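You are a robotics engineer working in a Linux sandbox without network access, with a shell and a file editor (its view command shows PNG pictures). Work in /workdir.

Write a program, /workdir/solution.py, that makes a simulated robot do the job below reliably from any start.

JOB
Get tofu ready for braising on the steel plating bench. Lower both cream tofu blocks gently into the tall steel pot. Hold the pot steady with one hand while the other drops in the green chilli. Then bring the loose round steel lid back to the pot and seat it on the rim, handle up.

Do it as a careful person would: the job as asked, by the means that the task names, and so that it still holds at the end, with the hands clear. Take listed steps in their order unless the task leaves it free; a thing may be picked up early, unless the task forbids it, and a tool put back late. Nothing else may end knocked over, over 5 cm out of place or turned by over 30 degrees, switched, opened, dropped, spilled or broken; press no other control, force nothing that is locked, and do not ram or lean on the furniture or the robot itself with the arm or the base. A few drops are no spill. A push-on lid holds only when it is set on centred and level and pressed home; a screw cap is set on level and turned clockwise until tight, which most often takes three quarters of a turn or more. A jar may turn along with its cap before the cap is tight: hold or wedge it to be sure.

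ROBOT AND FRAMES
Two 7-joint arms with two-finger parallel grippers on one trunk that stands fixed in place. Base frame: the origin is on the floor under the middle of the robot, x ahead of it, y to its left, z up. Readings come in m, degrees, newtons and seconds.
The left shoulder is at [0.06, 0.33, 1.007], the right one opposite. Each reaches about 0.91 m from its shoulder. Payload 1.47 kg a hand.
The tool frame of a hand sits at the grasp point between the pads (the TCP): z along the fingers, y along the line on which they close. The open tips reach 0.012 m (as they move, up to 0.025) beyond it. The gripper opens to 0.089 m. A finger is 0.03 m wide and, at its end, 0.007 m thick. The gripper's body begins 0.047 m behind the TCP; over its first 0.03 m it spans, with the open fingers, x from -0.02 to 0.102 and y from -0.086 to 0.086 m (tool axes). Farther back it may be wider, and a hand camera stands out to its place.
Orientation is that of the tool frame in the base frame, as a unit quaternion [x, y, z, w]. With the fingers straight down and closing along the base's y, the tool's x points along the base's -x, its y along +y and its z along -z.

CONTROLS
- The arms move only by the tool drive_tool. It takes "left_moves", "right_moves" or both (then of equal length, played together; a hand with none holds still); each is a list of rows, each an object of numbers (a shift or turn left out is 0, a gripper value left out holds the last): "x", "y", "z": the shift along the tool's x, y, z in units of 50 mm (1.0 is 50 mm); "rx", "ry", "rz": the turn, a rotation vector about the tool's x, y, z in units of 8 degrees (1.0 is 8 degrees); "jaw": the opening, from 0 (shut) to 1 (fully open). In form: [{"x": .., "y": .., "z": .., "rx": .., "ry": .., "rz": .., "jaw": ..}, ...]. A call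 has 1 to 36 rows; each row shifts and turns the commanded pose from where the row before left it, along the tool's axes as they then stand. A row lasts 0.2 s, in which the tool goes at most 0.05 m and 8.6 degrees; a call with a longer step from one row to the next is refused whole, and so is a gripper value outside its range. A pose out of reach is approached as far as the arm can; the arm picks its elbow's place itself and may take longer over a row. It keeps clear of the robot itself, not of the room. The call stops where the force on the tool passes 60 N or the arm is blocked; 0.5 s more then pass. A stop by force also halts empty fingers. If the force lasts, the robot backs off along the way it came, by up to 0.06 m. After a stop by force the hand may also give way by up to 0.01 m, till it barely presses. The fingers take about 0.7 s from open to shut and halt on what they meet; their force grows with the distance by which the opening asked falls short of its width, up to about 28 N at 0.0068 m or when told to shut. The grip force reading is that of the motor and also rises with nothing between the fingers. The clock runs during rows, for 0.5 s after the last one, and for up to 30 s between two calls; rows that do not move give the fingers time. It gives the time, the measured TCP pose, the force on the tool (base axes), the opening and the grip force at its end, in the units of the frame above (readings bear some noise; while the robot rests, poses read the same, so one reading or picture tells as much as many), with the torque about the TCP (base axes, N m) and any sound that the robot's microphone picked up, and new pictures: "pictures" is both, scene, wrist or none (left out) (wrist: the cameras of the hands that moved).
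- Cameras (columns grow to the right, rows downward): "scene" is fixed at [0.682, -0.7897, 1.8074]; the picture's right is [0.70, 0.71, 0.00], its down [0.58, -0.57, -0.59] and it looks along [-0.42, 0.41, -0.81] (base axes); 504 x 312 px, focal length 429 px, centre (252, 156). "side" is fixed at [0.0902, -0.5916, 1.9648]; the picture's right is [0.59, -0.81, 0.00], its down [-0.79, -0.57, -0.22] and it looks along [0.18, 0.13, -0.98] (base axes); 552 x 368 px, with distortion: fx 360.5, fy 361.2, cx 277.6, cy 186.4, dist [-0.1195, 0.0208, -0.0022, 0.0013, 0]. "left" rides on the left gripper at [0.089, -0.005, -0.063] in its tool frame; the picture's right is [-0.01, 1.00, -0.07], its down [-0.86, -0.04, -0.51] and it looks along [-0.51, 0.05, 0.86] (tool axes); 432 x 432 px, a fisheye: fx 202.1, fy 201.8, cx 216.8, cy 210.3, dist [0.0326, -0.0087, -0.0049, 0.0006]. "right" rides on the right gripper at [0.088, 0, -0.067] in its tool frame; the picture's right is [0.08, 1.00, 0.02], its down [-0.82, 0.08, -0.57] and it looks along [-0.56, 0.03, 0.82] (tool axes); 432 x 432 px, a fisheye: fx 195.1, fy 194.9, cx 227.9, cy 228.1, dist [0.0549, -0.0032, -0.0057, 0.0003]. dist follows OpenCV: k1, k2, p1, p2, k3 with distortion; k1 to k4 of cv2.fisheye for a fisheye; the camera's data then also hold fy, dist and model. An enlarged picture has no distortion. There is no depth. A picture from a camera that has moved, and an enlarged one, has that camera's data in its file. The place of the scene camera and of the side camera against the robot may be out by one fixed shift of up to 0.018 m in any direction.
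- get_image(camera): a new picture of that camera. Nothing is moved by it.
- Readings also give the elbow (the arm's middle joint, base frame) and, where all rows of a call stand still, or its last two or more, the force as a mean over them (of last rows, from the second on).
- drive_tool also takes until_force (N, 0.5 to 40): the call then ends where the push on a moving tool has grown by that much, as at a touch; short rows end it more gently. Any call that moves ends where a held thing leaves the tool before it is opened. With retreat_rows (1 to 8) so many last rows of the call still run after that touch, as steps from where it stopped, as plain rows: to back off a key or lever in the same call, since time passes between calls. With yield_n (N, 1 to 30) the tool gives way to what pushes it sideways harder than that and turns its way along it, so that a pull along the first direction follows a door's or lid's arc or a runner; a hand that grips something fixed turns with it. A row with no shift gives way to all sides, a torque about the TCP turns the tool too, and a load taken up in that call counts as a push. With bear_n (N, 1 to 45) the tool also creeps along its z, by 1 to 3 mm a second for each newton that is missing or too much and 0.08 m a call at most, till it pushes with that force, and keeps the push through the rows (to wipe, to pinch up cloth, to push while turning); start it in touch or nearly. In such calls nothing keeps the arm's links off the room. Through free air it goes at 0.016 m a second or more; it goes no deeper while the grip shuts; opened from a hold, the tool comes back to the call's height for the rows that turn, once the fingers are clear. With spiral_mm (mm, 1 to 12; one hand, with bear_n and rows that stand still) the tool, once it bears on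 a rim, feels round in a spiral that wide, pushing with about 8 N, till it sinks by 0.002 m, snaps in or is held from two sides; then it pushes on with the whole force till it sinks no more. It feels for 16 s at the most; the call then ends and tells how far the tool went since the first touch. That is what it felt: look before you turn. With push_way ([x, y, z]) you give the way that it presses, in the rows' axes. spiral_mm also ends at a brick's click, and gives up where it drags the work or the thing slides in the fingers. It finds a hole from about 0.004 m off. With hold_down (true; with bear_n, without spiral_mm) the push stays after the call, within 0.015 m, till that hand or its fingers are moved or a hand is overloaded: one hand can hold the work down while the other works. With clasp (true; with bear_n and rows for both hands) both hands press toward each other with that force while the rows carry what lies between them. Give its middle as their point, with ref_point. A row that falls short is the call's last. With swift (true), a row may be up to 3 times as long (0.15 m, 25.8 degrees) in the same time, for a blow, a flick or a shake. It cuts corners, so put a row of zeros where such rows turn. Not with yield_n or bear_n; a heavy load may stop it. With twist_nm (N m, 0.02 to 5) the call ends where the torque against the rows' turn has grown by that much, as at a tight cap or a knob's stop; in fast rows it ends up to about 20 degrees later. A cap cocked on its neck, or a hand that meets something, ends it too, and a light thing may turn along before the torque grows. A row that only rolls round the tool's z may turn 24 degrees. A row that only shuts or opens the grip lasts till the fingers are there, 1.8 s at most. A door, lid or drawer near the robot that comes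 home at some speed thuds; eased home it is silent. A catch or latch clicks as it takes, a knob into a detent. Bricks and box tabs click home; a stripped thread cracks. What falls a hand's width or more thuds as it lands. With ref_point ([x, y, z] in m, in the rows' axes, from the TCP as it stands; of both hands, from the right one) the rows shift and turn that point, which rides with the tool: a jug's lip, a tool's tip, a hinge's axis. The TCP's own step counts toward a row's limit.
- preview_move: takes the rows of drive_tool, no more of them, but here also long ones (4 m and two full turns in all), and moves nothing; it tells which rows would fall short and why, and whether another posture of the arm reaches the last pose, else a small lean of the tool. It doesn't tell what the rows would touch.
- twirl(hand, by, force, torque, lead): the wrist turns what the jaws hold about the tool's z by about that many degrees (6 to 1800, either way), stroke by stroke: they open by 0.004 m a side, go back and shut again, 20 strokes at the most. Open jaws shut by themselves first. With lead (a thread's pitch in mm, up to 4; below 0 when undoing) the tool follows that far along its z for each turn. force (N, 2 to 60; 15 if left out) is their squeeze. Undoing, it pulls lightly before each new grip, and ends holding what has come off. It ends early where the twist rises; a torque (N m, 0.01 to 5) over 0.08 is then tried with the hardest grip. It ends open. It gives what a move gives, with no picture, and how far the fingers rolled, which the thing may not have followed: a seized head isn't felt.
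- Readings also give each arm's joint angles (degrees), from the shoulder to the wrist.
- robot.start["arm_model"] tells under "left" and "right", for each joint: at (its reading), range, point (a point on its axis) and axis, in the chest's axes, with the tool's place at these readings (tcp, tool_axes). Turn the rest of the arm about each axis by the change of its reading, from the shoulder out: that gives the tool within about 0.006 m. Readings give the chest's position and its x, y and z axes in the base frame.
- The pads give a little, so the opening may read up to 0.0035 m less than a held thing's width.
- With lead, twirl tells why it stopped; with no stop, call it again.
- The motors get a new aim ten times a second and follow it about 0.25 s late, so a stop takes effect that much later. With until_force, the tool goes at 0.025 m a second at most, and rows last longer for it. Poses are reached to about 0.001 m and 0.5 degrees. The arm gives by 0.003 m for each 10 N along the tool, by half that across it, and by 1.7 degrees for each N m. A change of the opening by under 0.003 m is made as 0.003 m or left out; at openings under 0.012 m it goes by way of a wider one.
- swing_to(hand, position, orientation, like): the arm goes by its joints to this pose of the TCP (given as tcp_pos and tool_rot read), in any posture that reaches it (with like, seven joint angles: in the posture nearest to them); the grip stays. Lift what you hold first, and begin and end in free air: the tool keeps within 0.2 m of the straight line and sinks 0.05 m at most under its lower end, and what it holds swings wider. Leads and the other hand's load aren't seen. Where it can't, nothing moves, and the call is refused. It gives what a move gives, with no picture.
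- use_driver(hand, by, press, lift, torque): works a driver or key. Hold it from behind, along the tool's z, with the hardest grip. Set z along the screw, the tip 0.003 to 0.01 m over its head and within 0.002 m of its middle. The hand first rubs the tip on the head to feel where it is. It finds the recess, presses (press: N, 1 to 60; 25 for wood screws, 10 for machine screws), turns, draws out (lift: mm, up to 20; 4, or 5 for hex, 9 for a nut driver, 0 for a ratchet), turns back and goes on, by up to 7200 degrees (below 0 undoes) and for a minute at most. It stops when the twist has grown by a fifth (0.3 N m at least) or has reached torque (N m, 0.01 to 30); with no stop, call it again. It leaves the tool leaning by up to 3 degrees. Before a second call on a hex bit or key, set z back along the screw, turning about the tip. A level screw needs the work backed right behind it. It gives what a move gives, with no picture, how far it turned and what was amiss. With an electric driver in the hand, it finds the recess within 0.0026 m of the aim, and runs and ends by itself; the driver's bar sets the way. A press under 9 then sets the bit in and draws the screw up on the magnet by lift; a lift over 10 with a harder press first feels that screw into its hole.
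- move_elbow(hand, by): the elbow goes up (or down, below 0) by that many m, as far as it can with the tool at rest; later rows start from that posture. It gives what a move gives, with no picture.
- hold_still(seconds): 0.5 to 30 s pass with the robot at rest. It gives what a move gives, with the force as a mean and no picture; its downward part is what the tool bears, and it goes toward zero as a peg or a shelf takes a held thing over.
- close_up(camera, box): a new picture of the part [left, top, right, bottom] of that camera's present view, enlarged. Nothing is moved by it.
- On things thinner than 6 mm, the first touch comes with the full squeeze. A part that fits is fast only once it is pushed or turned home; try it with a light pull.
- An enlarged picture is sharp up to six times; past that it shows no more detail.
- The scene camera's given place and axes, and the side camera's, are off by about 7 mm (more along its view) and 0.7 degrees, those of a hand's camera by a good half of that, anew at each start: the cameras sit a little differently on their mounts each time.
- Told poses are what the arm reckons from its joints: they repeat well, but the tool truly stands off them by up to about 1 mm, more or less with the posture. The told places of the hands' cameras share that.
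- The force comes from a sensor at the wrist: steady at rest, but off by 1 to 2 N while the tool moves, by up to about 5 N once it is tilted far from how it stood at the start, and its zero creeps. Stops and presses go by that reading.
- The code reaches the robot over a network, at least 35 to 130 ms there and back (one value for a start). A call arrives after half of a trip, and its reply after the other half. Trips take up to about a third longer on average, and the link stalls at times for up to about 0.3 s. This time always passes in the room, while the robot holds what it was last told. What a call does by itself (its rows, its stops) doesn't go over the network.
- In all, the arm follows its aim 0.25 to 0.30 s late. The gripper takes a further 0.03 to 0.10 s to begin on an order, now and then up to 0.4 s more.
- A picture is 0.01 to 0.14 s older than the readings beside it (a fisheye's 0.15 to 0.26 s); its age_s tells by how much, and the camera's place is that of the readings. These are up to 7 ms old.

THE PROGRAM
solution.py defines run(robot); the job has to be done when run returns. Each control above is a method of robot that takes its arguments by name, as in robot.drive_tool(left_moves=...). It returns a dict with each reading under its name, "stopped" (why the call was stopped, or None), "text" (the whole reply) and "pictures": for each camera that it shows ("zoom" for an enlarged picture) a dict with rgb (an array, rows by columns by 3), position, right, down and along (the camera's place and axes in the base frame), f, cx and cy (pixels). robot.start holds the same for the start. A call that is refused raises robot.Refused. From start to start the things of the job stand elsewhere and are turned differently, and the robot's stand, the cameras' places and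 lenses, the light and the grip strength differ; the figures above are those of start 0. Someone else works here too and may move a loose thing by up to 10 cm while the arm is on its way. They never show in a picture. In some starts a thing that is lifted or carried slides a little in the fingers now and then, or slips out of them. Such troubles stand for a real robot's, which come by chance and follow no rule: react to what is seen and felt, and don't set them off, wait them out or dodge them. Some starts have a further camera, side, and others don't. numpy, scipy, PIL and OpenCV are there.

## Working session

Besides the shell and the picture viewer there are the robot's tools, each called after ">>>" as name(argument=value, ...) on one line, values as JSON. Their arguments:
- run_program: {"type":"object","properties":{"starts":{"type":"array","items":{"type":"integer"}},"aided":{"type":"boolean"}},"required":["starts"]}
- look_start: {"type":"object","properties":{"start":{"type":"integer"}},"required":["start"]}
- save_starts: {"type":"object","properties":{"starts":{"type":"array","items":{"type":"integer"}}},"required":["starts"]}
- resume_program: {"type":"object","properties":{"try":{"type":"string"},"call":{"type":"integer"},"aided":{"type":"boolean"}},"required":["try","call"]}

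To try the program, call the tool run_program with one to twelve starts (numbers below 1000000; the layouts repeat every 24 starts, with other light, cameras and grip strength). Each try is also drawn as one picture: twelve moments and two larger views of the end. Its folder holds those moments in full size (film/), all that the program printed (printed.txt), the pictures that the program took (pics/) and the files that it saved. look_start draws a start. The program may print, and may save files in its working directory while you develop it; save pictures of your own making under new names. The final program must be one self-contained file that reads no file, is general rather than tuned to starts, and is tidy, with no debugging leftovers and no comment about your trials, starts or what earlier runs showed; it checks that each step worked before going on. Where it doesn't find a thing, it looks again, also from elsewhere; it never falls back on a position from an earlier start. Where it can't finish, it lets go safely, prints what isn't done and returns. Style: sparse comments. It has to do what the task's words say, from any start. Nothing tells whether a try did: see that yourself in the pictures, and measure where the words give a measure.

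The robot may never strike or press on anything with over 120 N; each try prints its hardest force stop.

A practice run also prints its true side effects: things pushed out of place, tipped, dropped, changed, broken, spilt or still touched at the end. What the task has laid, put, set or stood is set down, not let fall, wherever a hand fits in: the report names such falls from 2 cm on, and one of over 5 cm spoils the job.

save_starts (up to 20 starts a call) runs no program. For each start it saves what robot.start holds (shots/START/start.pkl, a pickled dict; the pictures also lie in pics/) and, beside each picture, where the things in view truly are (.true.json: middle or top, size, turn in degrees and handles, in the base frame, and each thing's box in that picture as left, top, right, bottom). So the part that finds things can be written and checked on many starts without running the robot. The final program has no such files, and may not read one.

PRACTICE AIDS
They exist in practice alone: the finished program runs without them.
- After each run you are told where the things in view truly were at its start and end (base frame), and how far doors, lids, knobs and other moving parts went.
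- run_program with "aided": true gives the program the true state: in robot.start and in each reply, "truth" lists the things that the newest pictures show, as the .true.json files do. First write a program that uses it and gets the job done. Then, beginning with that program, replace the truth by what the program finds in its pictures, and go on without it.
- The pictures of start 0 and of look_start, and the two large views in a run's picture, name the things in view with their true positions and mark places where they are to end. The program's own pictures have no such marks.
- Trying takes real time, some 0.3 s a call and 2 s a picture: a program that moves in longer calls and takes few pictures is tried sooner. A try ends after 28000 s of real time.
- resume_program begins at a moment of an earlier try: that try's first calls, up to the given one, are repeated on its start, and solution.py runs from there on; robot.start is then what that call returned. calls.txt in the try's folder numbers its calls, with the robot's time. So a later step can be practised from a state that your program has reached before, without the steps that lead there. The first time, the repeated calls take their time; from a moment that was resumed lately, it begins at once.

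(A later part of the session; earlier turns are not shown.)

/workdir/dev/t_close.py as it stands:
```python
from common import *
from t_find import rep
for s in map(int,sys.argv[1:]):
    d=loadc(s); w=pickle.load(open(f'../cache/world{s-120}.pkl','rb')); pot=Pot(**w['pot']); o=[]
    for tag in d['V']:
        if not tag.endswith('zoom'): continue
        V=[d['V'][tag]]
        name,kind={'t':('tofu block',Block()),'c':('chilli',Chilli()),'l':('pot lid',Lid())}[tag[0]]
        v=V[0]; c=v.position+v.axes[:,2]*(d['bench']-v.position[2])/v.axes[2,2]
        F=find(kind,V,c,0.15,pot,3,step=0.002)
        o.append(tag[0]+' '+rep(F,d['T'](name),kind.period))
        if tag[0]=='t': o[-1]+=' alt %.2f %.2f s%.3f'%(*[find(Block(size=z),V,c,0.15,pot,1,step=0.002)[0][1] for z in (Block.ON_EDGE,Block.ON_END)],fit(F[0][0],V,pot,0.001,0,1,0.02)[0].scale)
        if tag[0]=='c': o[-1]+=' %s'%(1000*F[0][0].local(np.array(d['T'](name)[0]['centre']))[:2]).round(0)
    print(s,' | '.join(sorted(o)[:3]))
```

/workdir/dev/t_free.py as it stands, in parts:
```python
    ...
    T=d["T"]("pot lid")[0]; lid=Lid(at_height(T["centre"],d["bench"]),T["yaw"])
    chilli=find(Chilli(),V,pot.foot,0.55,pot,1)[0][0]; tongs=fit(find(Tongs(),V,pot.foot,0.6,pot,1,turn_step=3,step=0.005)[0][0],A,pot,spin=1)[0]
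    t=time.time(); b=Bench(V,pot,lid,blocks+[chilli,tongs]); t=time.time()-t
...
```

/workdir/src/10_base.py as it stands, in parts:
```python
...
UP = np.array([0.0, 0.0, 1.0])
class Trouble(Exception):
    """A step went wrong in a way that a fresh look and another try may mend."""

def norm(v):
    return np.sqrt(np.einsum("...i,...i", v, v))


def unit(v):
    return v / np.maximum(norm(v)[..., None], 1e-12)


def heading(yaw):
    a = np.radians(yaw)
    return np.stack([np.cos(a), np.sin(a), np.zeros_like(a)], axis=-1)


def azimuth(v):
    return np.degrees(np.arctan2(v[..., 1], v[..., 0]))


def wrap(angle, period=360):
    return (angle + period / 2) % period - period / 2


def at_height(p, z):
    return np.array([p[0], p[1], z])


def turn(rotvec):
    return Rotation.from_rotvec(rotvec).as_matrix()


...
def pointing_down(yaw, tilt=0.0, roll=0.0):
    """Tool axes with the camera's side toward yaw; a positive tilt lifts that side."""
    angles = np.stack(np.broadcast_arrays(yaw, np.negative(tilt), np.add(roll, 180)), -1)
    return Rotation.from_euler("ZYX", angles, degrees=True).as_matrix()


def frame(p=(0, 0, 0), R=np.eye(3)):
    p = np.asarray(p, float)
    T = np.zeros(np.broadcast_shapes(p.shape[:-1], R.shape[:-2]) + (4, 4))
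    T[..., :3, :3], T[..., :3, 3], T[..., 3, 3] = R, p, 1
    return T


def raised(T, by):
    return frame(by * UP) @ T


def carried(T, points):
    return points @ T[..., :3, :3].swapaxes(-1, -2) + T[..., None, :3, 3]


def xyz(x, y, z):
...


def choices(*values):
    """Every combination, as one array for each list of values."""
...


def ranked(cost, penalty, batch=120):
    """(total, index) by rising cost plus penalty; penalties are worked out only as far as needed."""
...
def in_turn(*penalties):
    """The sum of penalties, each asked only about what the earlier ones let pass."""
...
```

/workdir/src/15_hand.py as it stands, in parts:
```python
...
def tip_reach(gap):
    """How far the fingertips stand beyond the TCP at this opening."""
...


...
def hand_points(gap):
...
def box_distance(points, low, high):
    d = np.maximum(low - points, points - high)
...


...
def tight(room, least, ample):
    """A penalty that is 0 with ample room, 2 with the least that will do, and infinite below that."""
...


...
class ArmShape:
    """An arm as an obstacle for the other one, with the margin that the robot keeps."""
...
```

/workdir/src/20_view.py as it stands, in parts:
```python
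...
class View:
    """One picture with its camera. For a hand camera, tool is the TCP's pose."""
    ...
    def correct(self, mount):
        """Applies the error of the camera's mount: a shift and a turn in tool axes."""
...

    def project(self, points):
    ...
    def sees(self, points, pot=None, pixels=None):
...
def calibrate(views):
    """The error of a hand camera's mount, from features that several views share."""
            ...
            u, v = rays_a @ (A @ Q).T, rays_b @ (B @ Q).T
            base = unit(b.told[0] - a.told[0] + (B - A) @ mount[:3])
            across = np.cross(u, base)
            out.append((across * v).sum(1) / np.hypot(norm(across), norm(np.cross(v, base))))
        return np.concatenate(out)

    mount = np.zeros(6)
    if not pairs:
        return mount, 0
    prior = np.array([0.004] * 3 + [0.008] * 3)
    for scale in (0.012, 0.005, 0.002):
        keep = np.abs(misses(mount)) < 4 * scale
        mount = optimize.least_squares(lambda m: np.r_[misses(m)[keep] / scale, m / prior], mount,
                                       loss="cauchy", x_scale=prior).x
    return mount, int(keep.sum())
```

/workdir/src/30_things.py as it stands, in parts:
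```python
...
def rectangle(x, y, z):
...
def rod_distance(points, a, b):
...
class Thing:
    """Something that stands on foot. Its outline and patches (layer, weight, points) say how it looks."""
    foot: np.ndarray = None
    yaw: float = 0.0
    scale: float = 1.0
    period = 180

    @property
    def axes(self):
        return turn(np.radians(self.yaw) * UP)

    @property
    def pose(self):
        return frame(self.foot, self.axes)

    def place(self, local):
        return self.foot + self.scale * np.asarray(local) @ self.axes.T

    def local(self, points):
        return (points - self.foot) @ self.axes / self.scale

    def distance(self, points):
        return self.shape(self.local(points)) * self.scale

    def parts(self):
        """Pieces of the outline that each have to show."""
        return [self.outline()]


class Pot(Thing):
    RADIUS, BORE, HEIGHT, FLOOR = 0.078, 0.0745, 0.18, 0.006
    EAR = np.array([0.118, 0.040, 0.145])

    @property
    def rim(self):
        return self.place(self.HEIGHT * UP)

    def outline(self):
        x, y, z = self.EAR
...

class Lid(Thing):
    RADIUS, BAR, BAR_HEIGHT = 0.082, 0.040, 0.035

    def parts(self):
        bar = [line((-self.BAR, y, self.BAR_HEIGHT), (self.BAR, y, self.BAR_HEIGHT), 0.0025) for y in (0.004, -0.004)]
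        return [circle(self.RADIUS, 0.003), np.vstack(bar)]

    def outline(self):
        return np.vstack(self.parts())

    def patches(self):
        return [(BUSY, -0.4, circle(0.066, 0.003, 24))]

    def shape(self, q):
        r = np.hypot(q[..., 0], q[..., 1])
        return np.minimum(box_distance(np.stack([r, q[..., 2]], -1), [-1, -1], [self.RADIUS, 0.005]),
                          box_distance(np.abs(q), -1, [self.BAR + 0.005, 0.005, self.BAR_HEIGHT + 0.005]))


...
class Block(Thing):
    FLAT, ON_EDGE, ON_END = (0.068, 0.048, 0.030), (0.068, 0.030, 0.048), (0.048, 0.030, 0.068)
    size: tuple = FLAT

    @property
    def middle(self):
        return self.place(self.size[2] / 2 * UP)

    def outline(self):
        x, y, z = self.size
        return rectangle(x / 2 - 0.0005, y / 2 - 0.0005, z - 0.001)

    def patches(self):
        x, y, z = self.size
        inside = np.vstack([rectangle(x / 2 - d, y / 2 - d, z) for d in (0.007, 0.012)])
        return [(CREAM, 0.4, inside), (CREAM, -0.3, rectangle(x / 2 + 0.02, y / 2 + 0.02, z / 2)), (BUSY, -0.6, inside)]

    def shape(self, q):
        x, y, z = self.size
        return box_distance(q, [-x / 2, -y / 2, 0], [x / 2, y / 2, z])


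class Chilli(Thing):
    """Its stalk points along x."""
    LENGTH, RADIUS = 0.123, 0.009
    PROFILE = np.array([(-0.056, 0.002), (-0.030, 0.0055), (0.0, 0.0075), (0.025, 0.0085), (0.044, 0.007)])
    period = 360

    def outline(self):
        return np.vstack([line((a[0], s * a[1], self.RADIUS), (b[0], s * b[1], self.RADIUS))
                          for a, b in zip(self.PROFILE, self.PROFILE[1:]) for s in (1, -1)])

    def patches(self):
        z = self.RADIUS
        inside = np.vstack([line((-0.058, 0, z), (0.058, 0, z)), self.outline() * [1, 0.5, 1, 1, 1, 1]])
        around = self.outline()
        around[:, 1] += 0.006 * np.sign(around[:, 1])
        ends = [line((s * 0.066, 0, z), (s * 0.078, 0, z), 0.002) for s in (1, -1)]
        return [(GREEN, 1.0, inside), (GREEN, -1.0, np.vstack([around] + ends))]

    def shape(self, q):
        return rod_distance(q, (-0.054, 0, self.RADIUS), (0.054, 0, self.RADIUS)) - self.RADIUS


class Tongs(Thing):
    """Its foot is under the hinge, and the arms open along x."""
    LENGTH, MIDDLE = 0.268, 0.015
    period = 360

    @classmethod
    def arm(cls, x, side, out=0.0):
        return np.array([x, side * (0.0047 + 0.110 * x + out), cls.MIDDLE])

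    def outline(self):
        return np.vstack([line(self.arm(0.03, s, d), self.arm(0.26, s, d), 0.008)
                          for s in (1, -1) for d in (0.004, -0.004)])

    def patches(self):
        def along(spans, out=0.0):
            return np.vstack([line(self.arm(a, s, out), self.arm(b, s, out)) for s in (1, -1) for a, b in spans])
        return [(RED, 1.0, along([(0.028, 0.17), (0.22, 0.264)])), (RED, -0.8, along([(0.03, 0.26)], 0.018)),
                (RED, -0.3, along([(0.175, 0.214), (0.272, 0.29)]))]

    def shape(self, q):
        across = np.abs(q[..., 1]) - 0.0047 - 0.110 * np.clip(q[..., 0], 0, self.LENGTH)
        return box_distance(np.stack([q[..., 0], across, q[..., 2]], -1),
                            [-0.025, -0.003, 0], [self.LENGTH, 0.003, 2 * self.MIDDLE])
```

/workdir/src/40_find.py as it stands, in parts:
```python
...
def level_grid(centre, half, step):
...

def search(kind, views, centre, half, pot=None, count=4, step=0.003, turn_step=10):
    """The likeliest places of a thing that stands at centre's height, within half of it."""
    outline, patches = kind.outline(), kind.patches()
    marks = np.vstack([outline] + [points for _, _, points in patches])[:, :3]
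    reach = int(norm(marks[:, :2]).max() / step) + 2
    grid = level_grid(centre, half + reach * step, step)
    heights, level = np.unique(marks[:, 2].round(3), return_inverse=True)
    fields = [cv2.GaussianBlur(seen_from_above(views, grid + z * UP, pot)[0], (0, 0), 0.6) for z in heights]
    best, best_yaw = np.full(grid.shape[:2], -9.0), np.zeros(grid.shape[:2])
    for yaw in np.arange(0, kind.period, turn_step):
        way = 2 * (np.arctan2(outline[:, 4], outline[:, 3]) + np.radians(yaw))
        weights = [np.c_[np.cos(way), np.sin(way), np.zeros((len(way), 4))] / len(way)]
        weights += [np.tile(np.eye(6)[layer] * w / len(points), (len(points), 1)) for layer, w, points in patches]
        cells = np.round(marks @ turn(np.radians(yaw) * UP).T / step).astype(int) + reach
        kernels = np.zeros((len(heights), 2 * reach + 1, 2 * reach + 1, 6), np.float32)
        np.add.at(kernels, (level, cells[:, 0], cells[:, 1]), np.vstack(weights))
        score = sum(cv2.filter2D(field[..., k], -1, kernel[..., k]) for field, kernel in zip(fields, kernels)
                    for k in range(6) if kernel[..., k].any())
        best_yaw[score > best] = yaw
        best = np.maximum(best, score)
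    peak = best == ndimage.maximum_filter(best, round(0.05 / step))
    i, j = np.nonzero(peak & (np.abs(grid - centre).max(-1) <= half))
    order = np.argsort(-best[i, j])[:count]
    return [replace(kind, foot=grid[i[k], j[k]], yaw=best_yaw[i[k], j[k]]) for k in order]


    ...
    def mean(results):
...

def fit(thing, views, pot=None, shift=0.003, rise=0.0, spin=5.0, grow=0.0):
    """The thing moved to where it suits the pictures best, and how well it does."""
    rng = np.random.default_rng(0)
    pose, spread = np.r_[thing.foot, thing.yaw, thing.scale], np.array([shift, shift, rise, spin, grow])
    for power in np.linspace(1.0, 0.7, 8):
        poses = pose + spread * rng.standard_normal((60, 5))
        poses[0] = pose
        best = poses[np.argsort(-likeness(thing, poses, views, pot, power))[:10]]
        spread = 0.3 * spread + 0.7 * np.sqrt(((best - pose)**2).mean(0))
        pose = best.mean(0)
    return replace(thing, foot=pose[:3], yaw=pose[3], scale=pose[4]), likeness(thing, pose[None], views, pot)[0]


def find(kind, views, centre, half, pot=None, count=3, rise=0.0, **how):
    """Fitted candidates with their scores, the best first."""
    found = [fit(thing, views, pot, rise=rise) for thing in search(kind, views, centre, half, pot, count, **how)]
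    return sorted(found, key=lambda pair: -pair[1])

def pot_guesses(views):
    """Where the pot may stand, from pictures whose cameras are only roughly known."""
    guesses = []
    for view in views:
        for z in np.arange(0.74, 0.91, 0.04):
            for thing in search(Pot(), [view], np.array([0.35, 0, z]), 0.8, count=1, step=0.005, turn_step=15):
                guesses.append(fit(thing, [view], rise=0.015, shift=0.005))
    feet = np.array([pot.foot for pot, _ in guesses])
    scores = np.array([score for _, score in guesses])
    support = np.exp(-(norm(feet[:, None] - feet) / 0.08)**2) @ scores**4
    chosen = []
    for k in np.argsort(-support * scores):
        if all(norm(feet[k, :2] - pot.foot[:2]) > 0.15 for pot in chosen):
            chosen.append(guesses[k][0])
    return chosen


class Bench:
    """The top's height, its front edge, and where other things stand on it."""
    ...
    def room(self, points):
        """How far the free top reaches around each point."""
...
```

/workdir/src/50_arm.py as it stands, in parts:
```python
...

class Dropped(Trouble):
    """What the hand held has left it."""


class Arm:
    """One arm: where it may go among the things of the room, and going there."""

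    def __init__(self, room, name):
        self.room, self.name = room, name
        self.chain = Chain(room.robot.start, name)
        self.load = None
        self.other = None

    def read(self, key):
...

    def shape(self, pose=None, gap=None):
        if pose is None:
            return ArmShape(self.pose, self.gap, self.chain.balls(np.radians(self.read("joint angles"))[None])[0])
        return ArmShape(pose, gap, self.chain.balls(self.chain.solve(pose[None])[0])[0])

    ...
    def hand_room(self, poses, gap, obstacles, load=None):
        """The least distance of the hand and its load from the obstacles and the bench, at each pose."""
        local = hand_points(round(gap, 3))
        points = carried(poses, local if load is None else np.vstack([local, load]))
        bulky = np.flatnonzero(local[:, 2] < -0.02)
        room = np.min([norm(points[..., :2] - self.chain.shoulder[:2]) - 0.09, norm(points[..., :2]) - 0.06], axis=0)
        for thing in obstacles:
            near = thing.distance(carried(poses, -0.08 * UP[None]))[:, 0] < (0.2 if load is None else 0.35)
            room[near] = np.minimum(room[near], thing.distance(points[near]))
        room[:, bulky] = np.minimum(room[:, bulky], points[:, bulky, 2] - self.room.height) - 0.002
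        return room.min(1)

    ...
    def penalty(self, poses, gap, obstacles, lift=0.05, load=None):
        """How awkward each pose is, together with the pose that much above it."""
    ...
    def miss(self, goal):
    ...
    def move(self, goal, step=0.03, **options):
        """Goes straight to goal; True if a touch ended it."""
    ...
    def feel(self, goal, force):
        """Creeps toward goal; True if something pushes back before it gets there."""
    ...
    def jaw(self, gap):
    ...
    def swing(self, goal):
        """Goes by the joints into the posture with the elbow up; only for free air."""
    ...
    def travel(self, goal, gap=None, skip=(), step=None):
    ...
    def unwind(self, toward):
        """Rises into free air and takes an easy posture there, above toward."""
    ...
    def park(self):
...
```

```bash
cd /workdir && python3 - <<'E'
p='src/30_things.py'; s=open(p).read()
s=s.replace("return rectangle(x / 2 - 0.0005, y / 2 - 0.0005, z - 0.001)","return rectangle(x / 2, y / 2, z)")
s=s.replace("    period = 180\n","    PERIOD, TURN_STEP = 180, 10\n")
s=s.replace('''    RADIUS, BORE, HEIGHT, FLOOR''','''    NAME, SURE = "pot", 0.38
    RADIUS, BORE, HEIGHT, FLOOR''')
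s=s.replace('''    RADIUS, BAR, BAR_HEIGHT''','''    NAME, SURE = "lid", 0.5
    RADIUS, BAR, BAR_HEIGHT''')
s=s.replace('''    FLAT, ON_EDGE, ON_END''','''    NAME, SURE = "tofu block", 0.8
    FLAT, ON_EDGE, ON_END''')
s=s.replace('''    LENGTH, RADIUS = 0.123, 0.009
''','''    NAME, SURE, PERIOD = "chilli", 1.05, 360
    LENGTH, RADIUS = 0.123, 0.009
''').replace('''    LENGTH, MIDDLE = 0.268, 0.015
''','''    NAME, SURE, PERIOD, TURN_STEP = "tongs", 0.92, 360, 3
    LENGTH, MIDDLE = 0.268, 0.015
''').replace("    period = 360\n","")
s=s.replace('''    def parts(self):
        """Pieces''','''    def body(self):
        """Points that stand for the thing while it is carried."""
        top = self.outline()[::3, :3]
        return self.place(np.vstack([top, top * [1, 1, 0]]))

    def kinds(self):
        return [self]

    def parts(self):
        """Pieces''')
s=s.replace('''        return self.place(self.size[2] / 2 * UP)
''','''        return self.place(self.size[2] / 2 * UP)

    def kinds(self):
        return [replace(self, size=size) for size in (self.FLAT, self.ON_EDGE, self.ON_END)]
''')
s=s.replace("return np.array([x, side * (0.0047 + 0.110 * x + out), cls.MIDDLE])","return xyz(x, side * (0.0047 + 0.110 * x + out), cls.MIDDLE)")
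open(p,'w').write(s)
p='src/40_find.py'; s=open(p).read()
s=s.replace("step=0.003, turn_step=10","step=0.003").replace("np.arange(0, kind.period, turn_step)","np.arange(0, kind.PERIOD, kind.TURN_STEP)").replace(", turn_step=15","")
s=s.replace("shift=0.003, rise=0.0, spin=5.0, grow=0.0","shift=0.003, rise=0.0, grow=0.0").replace("rise, spin, grow]","rise, thing.TURN_STEP / 2, grow]")
a=s.index('def find('); b=s.index('def pot_guesses')
s=s[:a]+'''def find(thing, views, centre, half, pot=None, count=3, rise=0.0):
    """Fitted candidates with their scores, the best first, one for each place."""
    step = 0.002 if half < 0.2 else 0.004 if isinstance(thing, Tongs) else 0.003
    found = [fit(guess, views, pot, rise=rise) for kind in thing.kinds()
             for guess in search(kind, views, centre, half, pot, count, step)]
    kept = []
    for candidate, score in sorted(found, key=lambda pair: -pair[1]):
        if all(norm(candidate.foot - other.foot) > 0.028 for other, _ in kept):
            kept.append((candidate, score))
    return kept


'''+s[b:]
open(p,'w').write(s)
E
sed -i 's/,turn_step=3,step=0.005//; s/,spin=1//; s/,step=0.002//g; s/kind.period/kind.PERIOD/' dev/t_find.py dev/t_free.py dev/t_close.py
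cat > src/60_room.py <<'E'

# ---------------------------------------------------------------- keeping track of the room

class Room:
    """What the robot knows of the bench and the things on it. The near hand's camera does the looking."""

    def __init__(self, robot):
        self.robot, self.latest = robot, robot.start
        self.near, self.far = Arm(self, "right"), Arm(self, "left")
        self.near.other, self.far.other = self.far, self.near
        self.mount = np.zeros(6)
        self.height = self.bench = self.pot = self.lid = self.chilli = self.tongs = None
        self.blocks = []

    def call(self, control, **arguments):
        self.latest = {**self.latest, **getattr(self.robot, control)(**arguments)}
        return self.latest

    def things(self):
        return [thing for thing in (self.bench, self.pot, self.lid, self.chilli, self.tongs, *self.blocks) if thing]

    def snap(self, target, half):
        """The whole picture, and an enlarged one of what lies within half of target."""
        arm = self.near
        self.call("hold_still", seconds=0.5)
        wide = View(self.call("get_image", camera=arm.name)["pictures"][arm.name], arm.pose, arm.gap, arm.load)
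        size = len(wide.rgb)
        reach = int(min(wide.f[0] * np.arctan2(half, norm(target - wide.position)), 0.34 * size))
        u, v = np.clip(wide.project(target), reach, size - reach).astype(int).tolist()
        zoom = self.call("close_up", camera=arm.name, box=[u - reach, v - reach, u + reach, v + reach])["pictures"]["zoom"]
        return [wide.correct(self.mount), View(zoom, arm.pose, arm.gap, arm.load).correct(self.mount)]

    def lookouts(self, target, above, yaw, tilt):
        """Poses from which the camera looks down on target, the best first."""
        arm = self.near
        outward = azimuth(target - arm.chain.shoulder)
        yaws, tilts, back = choices(outward + np.arange(-150, 151, 15), [0, 15, 30, 45], np.arange(0, 0.33, 0.03))
        R = pointing_down(yaws, tilts)
        eyes = at_height(target, self.height + above) - np.outer(back, heading(outward))
        poses = frame(eyes - R @ [0.088, 0, -0.065], R)
        sight = np.einsum("ni,nij->nj", unit(target - eyes), R)
        cost = 12 * back + np.abs(wrap(yaws - yaw)) / 120 + np.abs(tilts - tilt) / 40
        cost[(sight[:, 0] < -0.55) | (sight[:, 0] > 0.15) | (np.abs(sight[:, 1]) > 0.5)] = np.inf
        obstacles = arm.obstacles()
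        found = ranked(cost, in_turn(
            lambda some: tight(arm.hand_room(poses[some], arm.gap, obstacles, arm.load), 0.025, 0.04),
            lambda some: arm.penalty(poses[some], arm.gap, obstacles, 0, arm.load)))
        return (poses[k] for _, k in found)

    def look(self, target, above=0.32, half=0.16, yaw=None):
        arm = self.near
        yaw = azimuth(arm.pose[:3, 1]) + 90 if yaw is None else yaw
        for pose in self.lookouts(target, above, yaw, 15):
            if arm.load is None and abs(arm.read("joint angles")[2]) > 50:
                arm.unwind(pose)
            arm.travel(pose)
            return self.snap(target, half)
        raise Trouble("there is no place to look from")

    def survey(self):
        """Finds the pot in the first pictures, then looks along the bench on both sides of it."""
        hands = {arm.name: arm.pose for arm in (self.near, self.far)}
        guesses = pot_guesses([View(picture, hands.get(name)) for name, picture in self.robot.start["pictures"].items()])
        safe = min(pose[2, 3] for pose in hands.values()) - 0.42
        for guess in guesses[:4]:
            self.near, self.far = sorted((self.near, self.far), key=lambda arm: norm(arm.chain.shoulder - guess.foot))
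            self.height = max(guess.foot[2], min(safe, guess.foot[2] + 0.04))
            self.far.park()
            views = self.sweep(guess.foot)
            found = [pair for z in np.arange(-0.075, 0.08, 0.015)
                     for pair in find(Pot(), views[::2], guess.foot + z * UP, 0.2, count=1, rise=0.006)]
            pot, score = max(found, key=lambda pair: pair[1])
            if score > 0.25:
                self.pot, self.height = pot, pot.foot[2]
                return self.take_stock(views)
        raise Trouble("the pot is nowhere to be seen")

    def sweep(self, centre):
        views = []
        for along, yaw, tilt in [(-0.3, 20, 30), (-0.15, 100, 0), (0, -110, 30), (0.15, -30, 0), (0.3, 70, 15)]:
            target = at_height(centre - self.near.chain.outward * along * heading(azimuth(centre) + 90), self.height)
            poses = self.lookouts(target, 0.46, azimuth(target - self.near.chain.shoulder) + yaw, tilt)
            if any(self.near.swing(pose) for pose in itertools.islice(poses, 4)):
                views += self.snap(target, 0.36)
        self.mount = calibrate(views)
        return [view.correct(self.mount) for view in views]

    def take_stock(self, views):
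        """Finds every thing, checks each from close by, and measures the bench."""
        close = {self.pot: self.locate(self.pot)}
        tongs, score = find(Tongs(), views, self.pot.foot, 0.62, self.pot, 2)[0]
        self.tongs = tongs if score > Tongs.SURE else None
        self.blocks = self.seek(Block(), 2, views, close)
        self.chilli, = self.seek(Chilli(), 1, views, close)
        self.lid, = self.seek(Lid(), 1, views, close)
        views += [view for pair in close.values() for view in pair]
        self.mount = calibrate(views)
        views = [view.correct(self.mount) for view in views]
        small = [thing for thing in (self.chilli, self.tongs, *self.blocks) if thing]
        self.bench = Bench(views, self.pot, self.lid, small)
        self.touch_bench()
        for thing in (self.pot, self.lid, *small):
            thing.foot = at_height(thing.foot, self.height)
            its_views, cover = close.get(thing, views)[1:], None if thing is self.pot else self.pot
            sized = fit(thing, its_views, cover, grow=0.02)[0]
            vars(thing).update(vars(sized if abs(sized.scale - 1) > 0.025 else fit(thing, its_views, cover)[0]))

    def seek(self, kind, count, views, close):
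        """So many things of a kind; close gets the pictures that bore each out."""
        found, tried = [], []
        for _ in range(count + 5):
            seen = views + [view for pair in close.values() for view in pair]
            fresh = [thing for thing, _ in find(kind, seen, self.pot.foot, 0.6, self.pot, 5)
                     if all(norm(thing.foot - foot) > 0.04 for foot in tried)]
            if not fresh:
                break
            tried.append(fresh[0].foot)
            pair = self.look(fresh[0].foot, yaw=azimuth(fresh[0].foot - self.near.chain.shoulder) + 50 * (-1)**len(close))
            for thing, score in find(kind, pair[1:], fresh[0].foot, 0.13, self.pot):
                if score > kind.SURE and all(norm(thing.foot - other.foot) > 0.035 for other in found):
                    found.append(thing)
                    tried.append(thing.foot)
                    close[thing] = pair
                    break
            else:
                views += pair
            if len(found) == count:
                return found
        raise Trouble(f"a {kind.NAME} is nowhere to be seen")

    def spots(self, centre, half, room, skip=()):
        """Places on the bench with that much free room around them."""
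        spots = level_grid(at_height(centre, self.height), half, 0.025).reshape(-1, 3)
        spots = spots[self.free(spots, skip) >= room]
        return spots[np.argsort(norm(spots - centre))]

    def free(self, points, skip=()):
        loose = [thing.distance(points) for thing in self.things() if thing is not self.bench and thing not in skip]
        return np.min([self.bench.room(points), *loose], axis=0)

    def touch_bench(self):
        arm = self.near
        centre = (self.pot.foot + self.blocks[0].foot + self.blocks[1].foot) / 3
        spots = self.spots(centre, 0.35, 0.04)
        k, yaw = choices(np.arange(len(spots)), np.arange(0, 360, 30))
        poses = frame(spots[k] + tip_reach(0.02) * UP, pointing_down(yaw))
        cost = 4 * norm(spots[k] - centre) + tight(self.free(spots[k]), 0.04, 0.07)
        for _, best in ranked(cost, lambda some: arm.penalty(poses[some], 0.02, arm.obstacles())):
            arm.travel(raised(poses[best], 0.05), 0.02)
            arm.move(raised(poses[best], 0.015))
            touched = arm.feel(raised(poses[best], -0.015), 4)
            height = arm.pose[2, 3] - tip_reach(0.02)
            arm.move(raised(poses[best], 0.05))
            if touched and abs(height - self.height) < 0.01:
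                self.height = height
            return

    def locate(self, thing, yaw=None):
        """Looks at a thing afresh and notes where it is now. Gives the pictures that showed it."""
        is_pot = thing is self.pot
        outward = azimuth(thing.foot - self.near.chain.shoulder)
        half = 0.13
        for way in (yaw, outward + 60, outward - 60, outward, outward + 110):
            target = thing.rim if is_pot else thing.foot
            views = self.look(target, 0.44 if is_pot or half > 0.2 else 0.32, half + 0.04, way)
            before = thing.foot
            if not self.spot(thing, views[1:], half):
                half = min(half + 0.12, 0.4)
            elif norm(thing.foot - before) < 0.04 and half < 0.2:
                self.glance(views[0], thing)
                return views
            else:
                half = 0.13
        raise Lost(f"the {thing.NAME} is nowhere to be seen")

    def spot(self, thing, views, half):
        """Moves a thing to where the pictures show it; False if they don't."""
        twins = [block for block in self.blocks if block is not thing] if isinstance(thing, Block) else []
        for found, score in find(thing, views, thing.foot, half, None if thing is self.pot else self.pot, 2):
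            if score > thing.SURE and all(norm(found.foot - twin.foot) > 0.03 for twin in twins):
                vars(thing).update(vars(found))
                return True
        return False

    def glance(self, view, *known):
        """Notices other things that are plainly no longer where they were."""
        for thing in self.things():
            cover = None if thing is self.pot else self.pot
            if thing in known or thing is self.bench or norm((thing.foot - view.position)[:2]) > 0.33:
                continue
            if view.sees(thing.place(thing.outline()[:, :3]), cover).mean() > 0.7:
                if fit(thing, [view], cover, shift=0.002)[1] < 0.7 * thing.SURE:
                    self.spot(thing, [view], 0.13)

E
python3 - <<'E'
p='/workdir/src/20_view.py'; s=open(p).read()
s=s.replace("        return mount, 0\n","        return mount\n").replace("return mount, int(keep.sum())","return mount")
open(p,'w').write(s)
p='/workdir/src/50_arm.py'; s=open(p).read()
s=s.replace('''class Dropped(Trouble):
    """What the hand held has left it."""


''','')
open(p,'w').write(s)
p='/workdir/src/10_base.py'; s=open(p).read()
s=s.replace('''def norm(v)''','''class Dropped(Trouble):
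    """What a hand held has left it."""


class Lost(Trouble):
    """A thing can't be seen anywhere near its last place."""


def norm(v)''')
open(p,'w').write(s)
E
```

```text
(no output)
```

```bash
cd /workdir && python3 - <<'E'
p='src/30_things.py'; s=open(p).read()
s=s.replace('''class Lid(Thing):''','''class OpenPot(Pot):
    """The pot as its wall and wire handles, for hands that work in it or on it."""

    def shape(self, q):
        q, r = np.abs(q), np.hypot(q[..., 0], q[..., 1])
        wire = np.minimum(rod_distance(q, self.EAR * [1, 0, 1], self.EAR), rod_distance(q, self.EAR * [0.6, 1, 1], self.EAR))
        return np.minimum(box_distance(np.stack([r, q[..., 2]], -1), [self.BORE, 0], [self.RADIUS, self.HEIGHT]), wire - 0.005)


class Lid(Thing):''')
open(p,'w').write(s)
p='src/50_arm.py'; s=open(p).read()
s=s.replace('''        self.load = None
        self.other = None
''','''        self.held, self.load, self.other = {}, None, None
''')
s=s.replace('''    def shape(self, pose=None''','''    def take(self, *things):
        self.held = {thing: inv(self.pose) @ thing.pose for thing in things}
        self.load = carried(inv(self.pose), np.vstack([thing.body() for thing in things]))

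    def leave(self):
        """Notes that what the hand held now lies below it."""
        for thing, relative in self.held.items():
            now = self.pose @ relative
            thing.foot, thing.yaw = at_height(now[:3, 3], self.room.height), azimuth(now[:3, 0])
        self.held, self.load = {}, None

    def grips_something(self):
        return self.gap > 0.002 and self.read("finger_force") > 0.7

    def check_grip(self):
        if not self.grips_something():
            self.leave()
            raise Dropped(f"the {self.name} hand is empty")

    def shape(self, pose=None''')
s=s.replace('''                self.load = None
                raise Dropped''','''                self.leave()
                raise Dropped''')
s=s.replace('''        room[:, bulky] = np.minimum(room[:, bulky], points[:, bulky, 2] - self.room.height) - 0.002
        return room.min(1)''','''        slim = np.r_[local[:, 2] > -0.02, np.ones(points.shape[1] - len(local), bool)]
        return (np.minimum(room, points[..., 2] - self.room.height + 0.02 * slim) - 0.002 * ~slim).min(1)''').replace("        bulky = np.flatnonzero(local[:, 2] < -0.02)\n","")
open(p,'w').write(s)
p='src/60_room.py'; s=open(p).read()
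s=s.replace('''        return [thing for thing in (self.bench, self.pot, self.lid, self.chilli, self.tongs, *self.blocks) if thing]''','''        return [thing for thing in (self.bench, self.pot, self.lid, self.chilli, self.tongs, *self.blocks)
                if thing and thing not in self.near.held]''')
open(p,'w').write(s)
E
cat > src/70_grips.py <<'E'

# ---------------------------------------------------------------- picking and placing

@dataclass
class Grip:
    cost: float
    pose: np.ndarray
    width: float
    opening: float


def fingertips(tips, R, width):
    return frame(tips - tip_reach(width) * R[..., 2], R)


def low_tips(tilt, roll=0.0, opening=0.0):
    """The height of the fingertips' middle at which their lowest corner just clears the bench."""
    return 0.003 + 0.016 * np.abs(np.sin(np.radians(tilt))) + (opening / 2 + 0.007) * np.abs(np.sin(np.radians(roll)))


def grips(arm, thing, poses, cost, width, slacks=(0.014, 0.007)):
    """The grips that fit, the best first. The poses are in the thing's frame."""
    poses, obstacles = thing.pose @ poses, arm.obstacles(thing)

    def with_slack(slack):
        found = ranked(cost + 80 * (slacks[0] - slack), lambda some: arm.penalty(poses[some], width + slack, obstacles))
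        return (Grip(total, poses[k], width, width + slack) for total, k in found)

    return heapq.merge(*map(with_slack, slacks), key=lambda grip: grip.cost)


def first(options, what):
    for option in options:
        return option
    raise Trouble(f"there is no room to {what}")


def pick(room, thing, grip, gap=0.0):
    """Takes hold of a thing, after a last look that it is still there."""
    arm = room.near
    arm.travel(raised(grip.pose, 0.06), grip.opening)
    seen, score = fit(thing, room.snap(grip.pose[:3, 3], 0.09)[1:], room.pot, shift=0.002)
    if score < 0.6 * thing.SURE or norm(seen.foot - thing.foot) > 0.008:
        raise Trouble(f"the {thing.NAME} has moved")
    arm.move(raised(grip.pose, 0.035))
    if arm.feel(grip.pose, 4) and arm.miss(grip.pose) > 0.005:
        arm.move(raised(grip.pose, 0.06))
        raise Trouble(f"the fingers met something above the {thing.NAME}")
    arm.jaw(gap)
    if not arm.grips_something():
        let_go(arm, grip.opening)
        raise Trouble(f"the fingers missed the {thing.NAME}")
    arm.take(thing)


def lift(arm):
    arm.move(raised(arm.pose, 0.045), 0.012)
    arm.check_grip()


def let_go(arm, opening, rise=0.06):
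    arm.leave()
    arm.jaw(opening)
    arm.move(raised(arm.pose, rise), 0.02)


def set_down(arm, pose, opening, force):
    arm.travel(raised(pose, 0.04))
    arm.check_grip()
    arm.move(raised(pose, 0.02))
    arm.feel(raised(pose, -0.008), force)
    let_go(arm, opening)

E
cat > src/72_tongs.py <<'E'

# ---------------------------------------------------------------- a block that is caught on the tongs

def skewer(tongs, block):
    """Of the arm that lies deepest in the block: how deep, its side, and where along it the block begins."""
    x = np.arange(0.05, Tongs.LENGTH, 0.002)
    depths = {side: -block.distance(tongs.place(Tongs.arm(x, side))) for side in (1, -1)}
    side = max(depths, key=lambda s: depths[s].max())
    deepest = depths[side].max()
    return deepest, side, x[np.argmax(depths[side] > min(deepest, 0) - 0.002)]


def tongs_grips(room, side, entry):
    x, tilt = choices(np.arange(0.095, min(entry - 0.02, 0.2), 0.006), [0, 10, 20, 30, 40])
    R = pointing_down(azimuth(Tongs.arm(0, side) - Tongs.arm(1, side)), tilt)
    poses = fingertips(Tongs.arm(x, side) * [1, 1, 0] + np.outer(low_tips(tilt), UP), R, 0.004)
    return grips(room.near, room.tongs, poses, 10 * np.abs(x - 0.155) + np.abs(tilt - 10) / 40, 0.004, (0.018, 0.010))


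def nudge_tongs(room, block):
    """Swings the tongs' tips a little away from a block that only touches them."""
    tongs, arm = room.tongs, room.near
    _, side, entry = skewer(tongs, block)
    away = np.sign(Tongs.arm(entry, side)[1] - tongs.local(block.foot)[1])
    grip = first(tongs_grips(room, side, entry), "take the tongs")
    swung = tongs.pose @ frame(R=turn(away * 0.12 * UP)) @ inv(tongs.pose) @ grip.pose
    pick(room, tongs, grip)
    arm.move(raised(swung, 0.002), 0.004)
    let_go(arm, grip.opening)


def hinge_grips():
    """Poses in the tongs' frame that clamp both arms from the side, just ahead of the hinge."""
    way, up = choices([-90, -75, -60, -45, 45, 60, 75, 90], [1, -1])
    z, y = heading(way), np.outer(up, UP)
    return fingertips([0.042, 0, Tongs.MIDDLE] + 0.02 * z, np.stack([np.cross(y, z), y, z], -1), 0.015)


def plan_strip(room, block, grip, side):
    """Where to hold the tongs, tips down over a free place, so that both hands can work on them.

    Gives the cost, the near hand's pose there and past the tip, and the far hand's pose.
    """
    near, far, tongs = room.near, room.far, room.tongs
    hold = inv(tongs.pose) @ grip.pose
    tip, along = Tongs.arm(Tongs.LENGTH, side), unit(Tongs.arm(1, side) - Tongs.arm(0, side))
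    past = frame(along * (Tongs.LENGTH + 0.02 - hold[0, 3])) @ hold
    load = tongs.local(np.vstack([tongs.body(), block.body()]))
    clamps = hinge_grips()
    apart = ArmShape(hold, 0.02, []).distance(carried(clamps, hand_points(0.04))).min(1)
    clamps, crowding = clamps[apart > 0.002], tight(apart[apart > 0.002], 0.002, 0.02)

    pitched = frame(R=turn(np.outer(np.radians([16, 22]), [0, 1, 0]))) @ frame(-tip)
    pitched[:, 2, 3] += np.maximum(0.024, 0.003 - carried(pitched, load)[..., 2].min(1))
    spots = room.spots(block.foot, 0.35, 0.04, [block, tongs])
    k, yaw, pitch = choices(np.arange(len(spots)), tongs.yaw + np.arange(-120, 121, 15), [0, 1])
    poses = frame(spots[k], turn(np.outer(np.radians(yaw), UP))) @ pitched[pitch]
    ends = poses @ past
    ends[:, 2, 3] += np.maximum(room.height + 0.004 - carried(ends, hand_points(0.01)[:60])[..., 2].min(1), 0)
    landing = room.free(spots[k] + 0.065 * heading(yaw), [block])
    stretch = norm(poses[:, :3, 3] - far.chain.shoulder)
    cost = (tight(landing, 0.05, 0.08) + tight(0.9 - stretch, 0, 0.25) + norm(spots[k] - block.foot)
            + np.abs(yaw - tongs.yaw) / 300 + 0.1 * pitch)
    fixed = [thing for thing in room.things() if thing not in (block, tongs)]

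    def clamp_costs(some, obstacles):
        options = (poses[some, None] @ clamps).reshape(-1, 4, 4)
        reach = norm(options[:, :3, 3] - 0.247 * options[:, :3, 2] - far.chain.shoulder)
        costs = in_turn(lambda i: np.where(reach[i] < 0.7, 0, np.inf),
                        lambda i: far.penalty(options[i], 0.04, obstacles, 0.02))(np.arange(len(options)))
        return costs.reshape(len(some), -1) + crowding

    found = ranked(cost, in_turn(lambda some: near.penalty(ends[some], 0.03, fixed),
                                 lambda some: near.penalty(poses[some] @ hold, 0.03, fixed, load=carried(inv(hold), load)),
                                 lambda some: clamp_costs(some, fixed).min(1, initial=np.inf)), 60)
    plans = []
    for total, best in itertools.islice(found, 12):
        shapes = [near.shape(poses[best] @ hold, 0.02), near.shape(ends[best], 0.02)]
        costs = clamp_costs([best], fixed + shapes)[0]
        if np.isfinite(costs.min()):
            plans.append((total + costs.min(), poses[best] @ hold, ends[best], poses[best] @ clamps[costs.argmin()]))
        if len(plans) == 3:
            break
    return min(plans, key=lambda plan: plan[0], default=None)


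def strip(room, block, home):
    """Slides a block off the tongs' arm while the other hand holds the hinge, and puts the tongs back."""
    near, far, tongs = room.near, room.far, room.tongs
    _, side, entry = skewer(tongs, block)
    plans = ((grip, plan_strip(room, block, grip, side)) for grip in itertools.islice(tongs_grips(room, side, entry), 3))
    grip, (_, hold, end, clamp) = first(((grip, plan) for grip, plan in plans if plan), "free the block from the tongs")
    back = home @ inv(tongs.pose) @ grip.pose

    pick(room, tongs, grip)
    near.take(tongs, block)
    lift(near)
    near.travel(raised(hold, 0.035), step=0.015)
    near.move(hold, 0.006)
    near.check_grip()
    far.travel(clamp @ frame(-0.06 * UP), 0.045)
    far.feel(clamp, 5)
    far.jaw(0.0)
    if far.grips_something():
        near.jaw(0.010)
        near.move(end, 0.004, until_force=40)
        block.foot = at_height(end[:3, 3] - 0.04 * end[:3, 0], room.height)
        near.jaw(0.03)
        near.move(raised(near.pose, 0.05), 0.01)
        near.move(raised(hold, 0.04))
        near.feel(hold, 4)
        near.jaw(0.0)
    far.jaw(0.045)
    far.move(clamp @ frame(-0.07 * UP))
    far.park()
    del near.held[block]
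    set_down(near, back, grip.opening, 3)

E
cat > src/74_tofu.py <<'E'

# ---------------------------------------------------------------- the tofu

SQUEEZE = 0.004
POT_TILT, POT_OFFSET = 10, 0.022


def tipping_grips(block):
    """Slanted grips on a flat block's width, from which it can be turned onto its end."""
    yaw, tilt, ahead = choices([0, 180], [50, 45, 55, 40, -30, -22], [0.002, -0.007, 0.011])
    tips = (np.sign(tilt) * ahead)[:, None] * heading(yaw) + np.outer(low_tips(tilt), UP)
    width = block.size[1] * block.scale
    return fingertips(tips, pointing_down(yaw, tilt), width), 30 * np.abs(ahead - 0.002) + 0.4 * (tilt < 0), width


def plain_grips(block, lengthwise):
    yaw, tilt, roll, ahead = choices([90 * lengthwise, 180 + 90 * lengthwise], [0, 15, 30, -15], [0, 10, -10],
                                     [0, 0.01, -0.01, 0.02, -0.02])
    width = block.size[0 if lengthwise else 1] * block.scale
    tips = ahead[:, None] * heading(yaw) + np.outer(low_tips(tilt, roll, width + 0.014), UP)
    cost = 40 * np.abs(ahead) + np.abs(tilt) / 100 + np.abs(roll) / 15 + 0.2 * lengthwise
    return fingertips(tips, pointing_down(yaw, tilt, roll), width), cost, width


def top_grips(block):
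    """Grips on the top of an upright block's thin sides."""
    yaw = np.array([0, 180])
    width = block.size[1] * block.scale
    tips = -0.006 * (block.size == Block.ON_END) * heading(yaw) + (block.size[2] * block.scale - 0.019) * UP
    return fingertips(tips, pointing_down(yaw, POT_TILT), width), np.zeros(2), width


def plan_place(room, block, grip, size):
    """The best place to put the block down in that attitude, such that its next grip fits there."""
    arm, obstacles = room.near, room.near.obstacles(block)
    hold = inv(block.pose) @ grip.pose
    if size != block.size:
        upright = turn(np.pi / 2 * UP) @ turn([0, np.copysign(np.pi / 2, hold[0, 2]), 0])
        hold = frame(size[2] * block.scale / 2 * UP, upright) @ frame(-block.size[2] * block.scale / 2 * UP) @ hold
    after = replace(block, size=size)
    nexts, next_costs, width = tipping_grips(after) if size == Block.FLAT else top_grips(after)
    nexts = nexts[next_costs == 0][::2] if size == Block.FLAT else nexts
    spots = room.spots(block.foot, 0.35, 0.05, [block])
    k, yaw = choices(np.arange(len(spots)), np.arange(0, 360, 15))
    stands = frame(spots[k], turn(np.outer(np.radians(yaw), UP)))
    poses = stands @ hold
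    cost = (2 * norm(spots[k] - block.foot) + tight(room.free(spots[k], [block]), 0.05, 0.08)
            + np.abs(wrap(azimuth(poses[:, :3, 1]) - azimuth(grip.pose[:3, 1]))) / 300)
    found = ranked(cost, in_turn(
        lambda some: arm.penalty(poses[some], grip.opening, obstacles),
        lambda some: np.min([arm.penalty(stands[some] @ pose, width + 0.014, obstacles) for pose in nexts], axis=0)))
    for total, best in found:
        return grip.cost + total, grip, poses[best], replace(after, foot=spots[k[best]], yaw=yaw[best])
    return None


def rearrange(room, block, reluctance):
    """Stands a flat block on its end or, where the hand has no room for that, moves it to a better place."""
    arm, plans = room.near, []
    flat = block.size == Block.FLAT
    if flat:
        for grip in itertools.islice(grips(arm, block, *tipping_grips(block)), 4):
            plans += filter(None, [plan_place(room, block, grip, Block.ON_END)])
            if plans and plans[-1][0] < grip.cost + 1:
                break
    if not plans or min(plan[0] for plan in plans) > reluctance:
        families = [plain_grips(block, False), plain_grips(block, True)]
        options = heapq.merge(*[grips(arm, block, *family) for family in families], key=lambda grip: grip.cost)
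        moves = filter(None, (plan_place(room, block, grip, block.size) for grip in itertools.islice(options, 3)))
        plans += [(cost + reluctance - 1, *rest) for cost, *rest in itertools.islice(moves, 1)]
    _, grip, pose, after = first(sorted(plans, key=lambda plan: plan[0]), "take the tofu")
    pick(room, block, grip, grip.width - SQUEEZE)
    lift(arm)
    set_down(arm, pose, grip.opening, 1.5)
    vars(block).update(vars(after))


def hover_over_pot(room, plan, height):
    """Brings the load to the planned pose, that far over the rim, looking until the pot is surely below."""
    arm, pot = room.near, room.pot
    for _ in range(4):
        pose, before = plan(), pot.foot
        hover = raised(pose, pot.rim[2] + height - carried(pose, arm.load)[:, 2].min())
        arm.travel(hover)
        arm.check_grip()
        if not room.spot(pot, room.snap(pot.rim, 0.2), 0.13):
            room.locate(pot)
        elif norm(pot.foot - before) < 0.012:
            arm.move(frame(pot.foot - before) @ hover)
            return frame(pot.foot - before) @ pose
    raise Trouble("the pot can't be placed")


def lower(room, block, taken):
    """Lowers an upright block onto the pot's floor, away from the places already taken."""
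    arm, pot = room.near, room.pot
    grip = first(grips(arm, block, *top_grips(block)), "take the tofu")
    pick(room, block, grip, grip.width - SQUEEZE)
    lift(arm)
    blocked = []

    def plan():
        yaw = np.arange(0, 360, 10)
        poses = frame(pot.rim + POT_OFFSET * heading(yaw), pointing_down(yaw, POT_TILT))
        poses[:, 2, 3] += pot.foot[2] + Pot.FLOOR - carried(poses[0], arm.load)[:, 2].min()
        cost = arm.penalty(poses, arm.gap, arm.obstacles(pot), 0.2)
        for place in taken:
            cost = cost + tight(np.abs(wrap(yaw - azimuth(place) - pot.yaw)), 110, 200)
        for way in blocked:
            cost = cost + (np.abs(wrap(yaw - way)) < 15)
        return poses[np.argmin(cost if taken else cost + np.minimum(np.roll(cost, 18), 2))]

    for attempt in range(3):
        pose = hover_over_pot(room, plan, 0.025)
        hover = arm.pose
        arm.feel(raised(pose, -0.008), 1.5)
        arm.check_grip()
        if arm.pose[2, 3] < pose[2, 3] + 0.018 or attempt == 2:
            break
        blocked.append(azimuth(pose[:3, 0]))
        arm.move(hover, 0.02)
    if arm.pose[2, 3] > pot.rim[2] - 0.02:
        raise Trouble("the tofu doesn't go into the pot")
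    let_go(arm, grip.width + 0.004, pot.rim[2] + 0.06 - arm.pose[2, 3])


def tofu_into_pot(room):
    taken = []
    home = room.tongs.pose if room.tongs else None
    while room.blocks:
        block = max(room.blocks, key=lambda b: room.tongs.distance(b.middle) if room.tongs else 0)
        nudged, moves = False, 0
        for _ in range(12):
            try:
                views = room.locate(block)
                if room.tongs:
                    room.spot(room.tongs, views, 0.06)
                depth = skewer(room.tongs, block)[0] if room.tongs else -1
                if depth > -0.005:
                    if depth < 0.005 and not nudged:
                        nudge_tongs(room, block)
                        nudged = True
                    else:
                        strip(room, block, home)
                elif block.size == Block.FLAT:
                    rearrange(room, block, 2.0 + moves)
                    moves += 1
                else:
                    lower(room, block, taken)
                    taken.append(room.pot.local(block.foot))
                    room.blocks.remove(block)
                    break
            except Trouble as trouble:
                print("trouble:", trouble)
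                raise
        else:
            raise Trouble("a tofu block isn't in the pot")

E
cat > src/90_run.py <<'E'

def run(robot):
    room = Room(robot)
    room.survey()
    tofu_into_pot(room)
E
```

```text
(no output)
```

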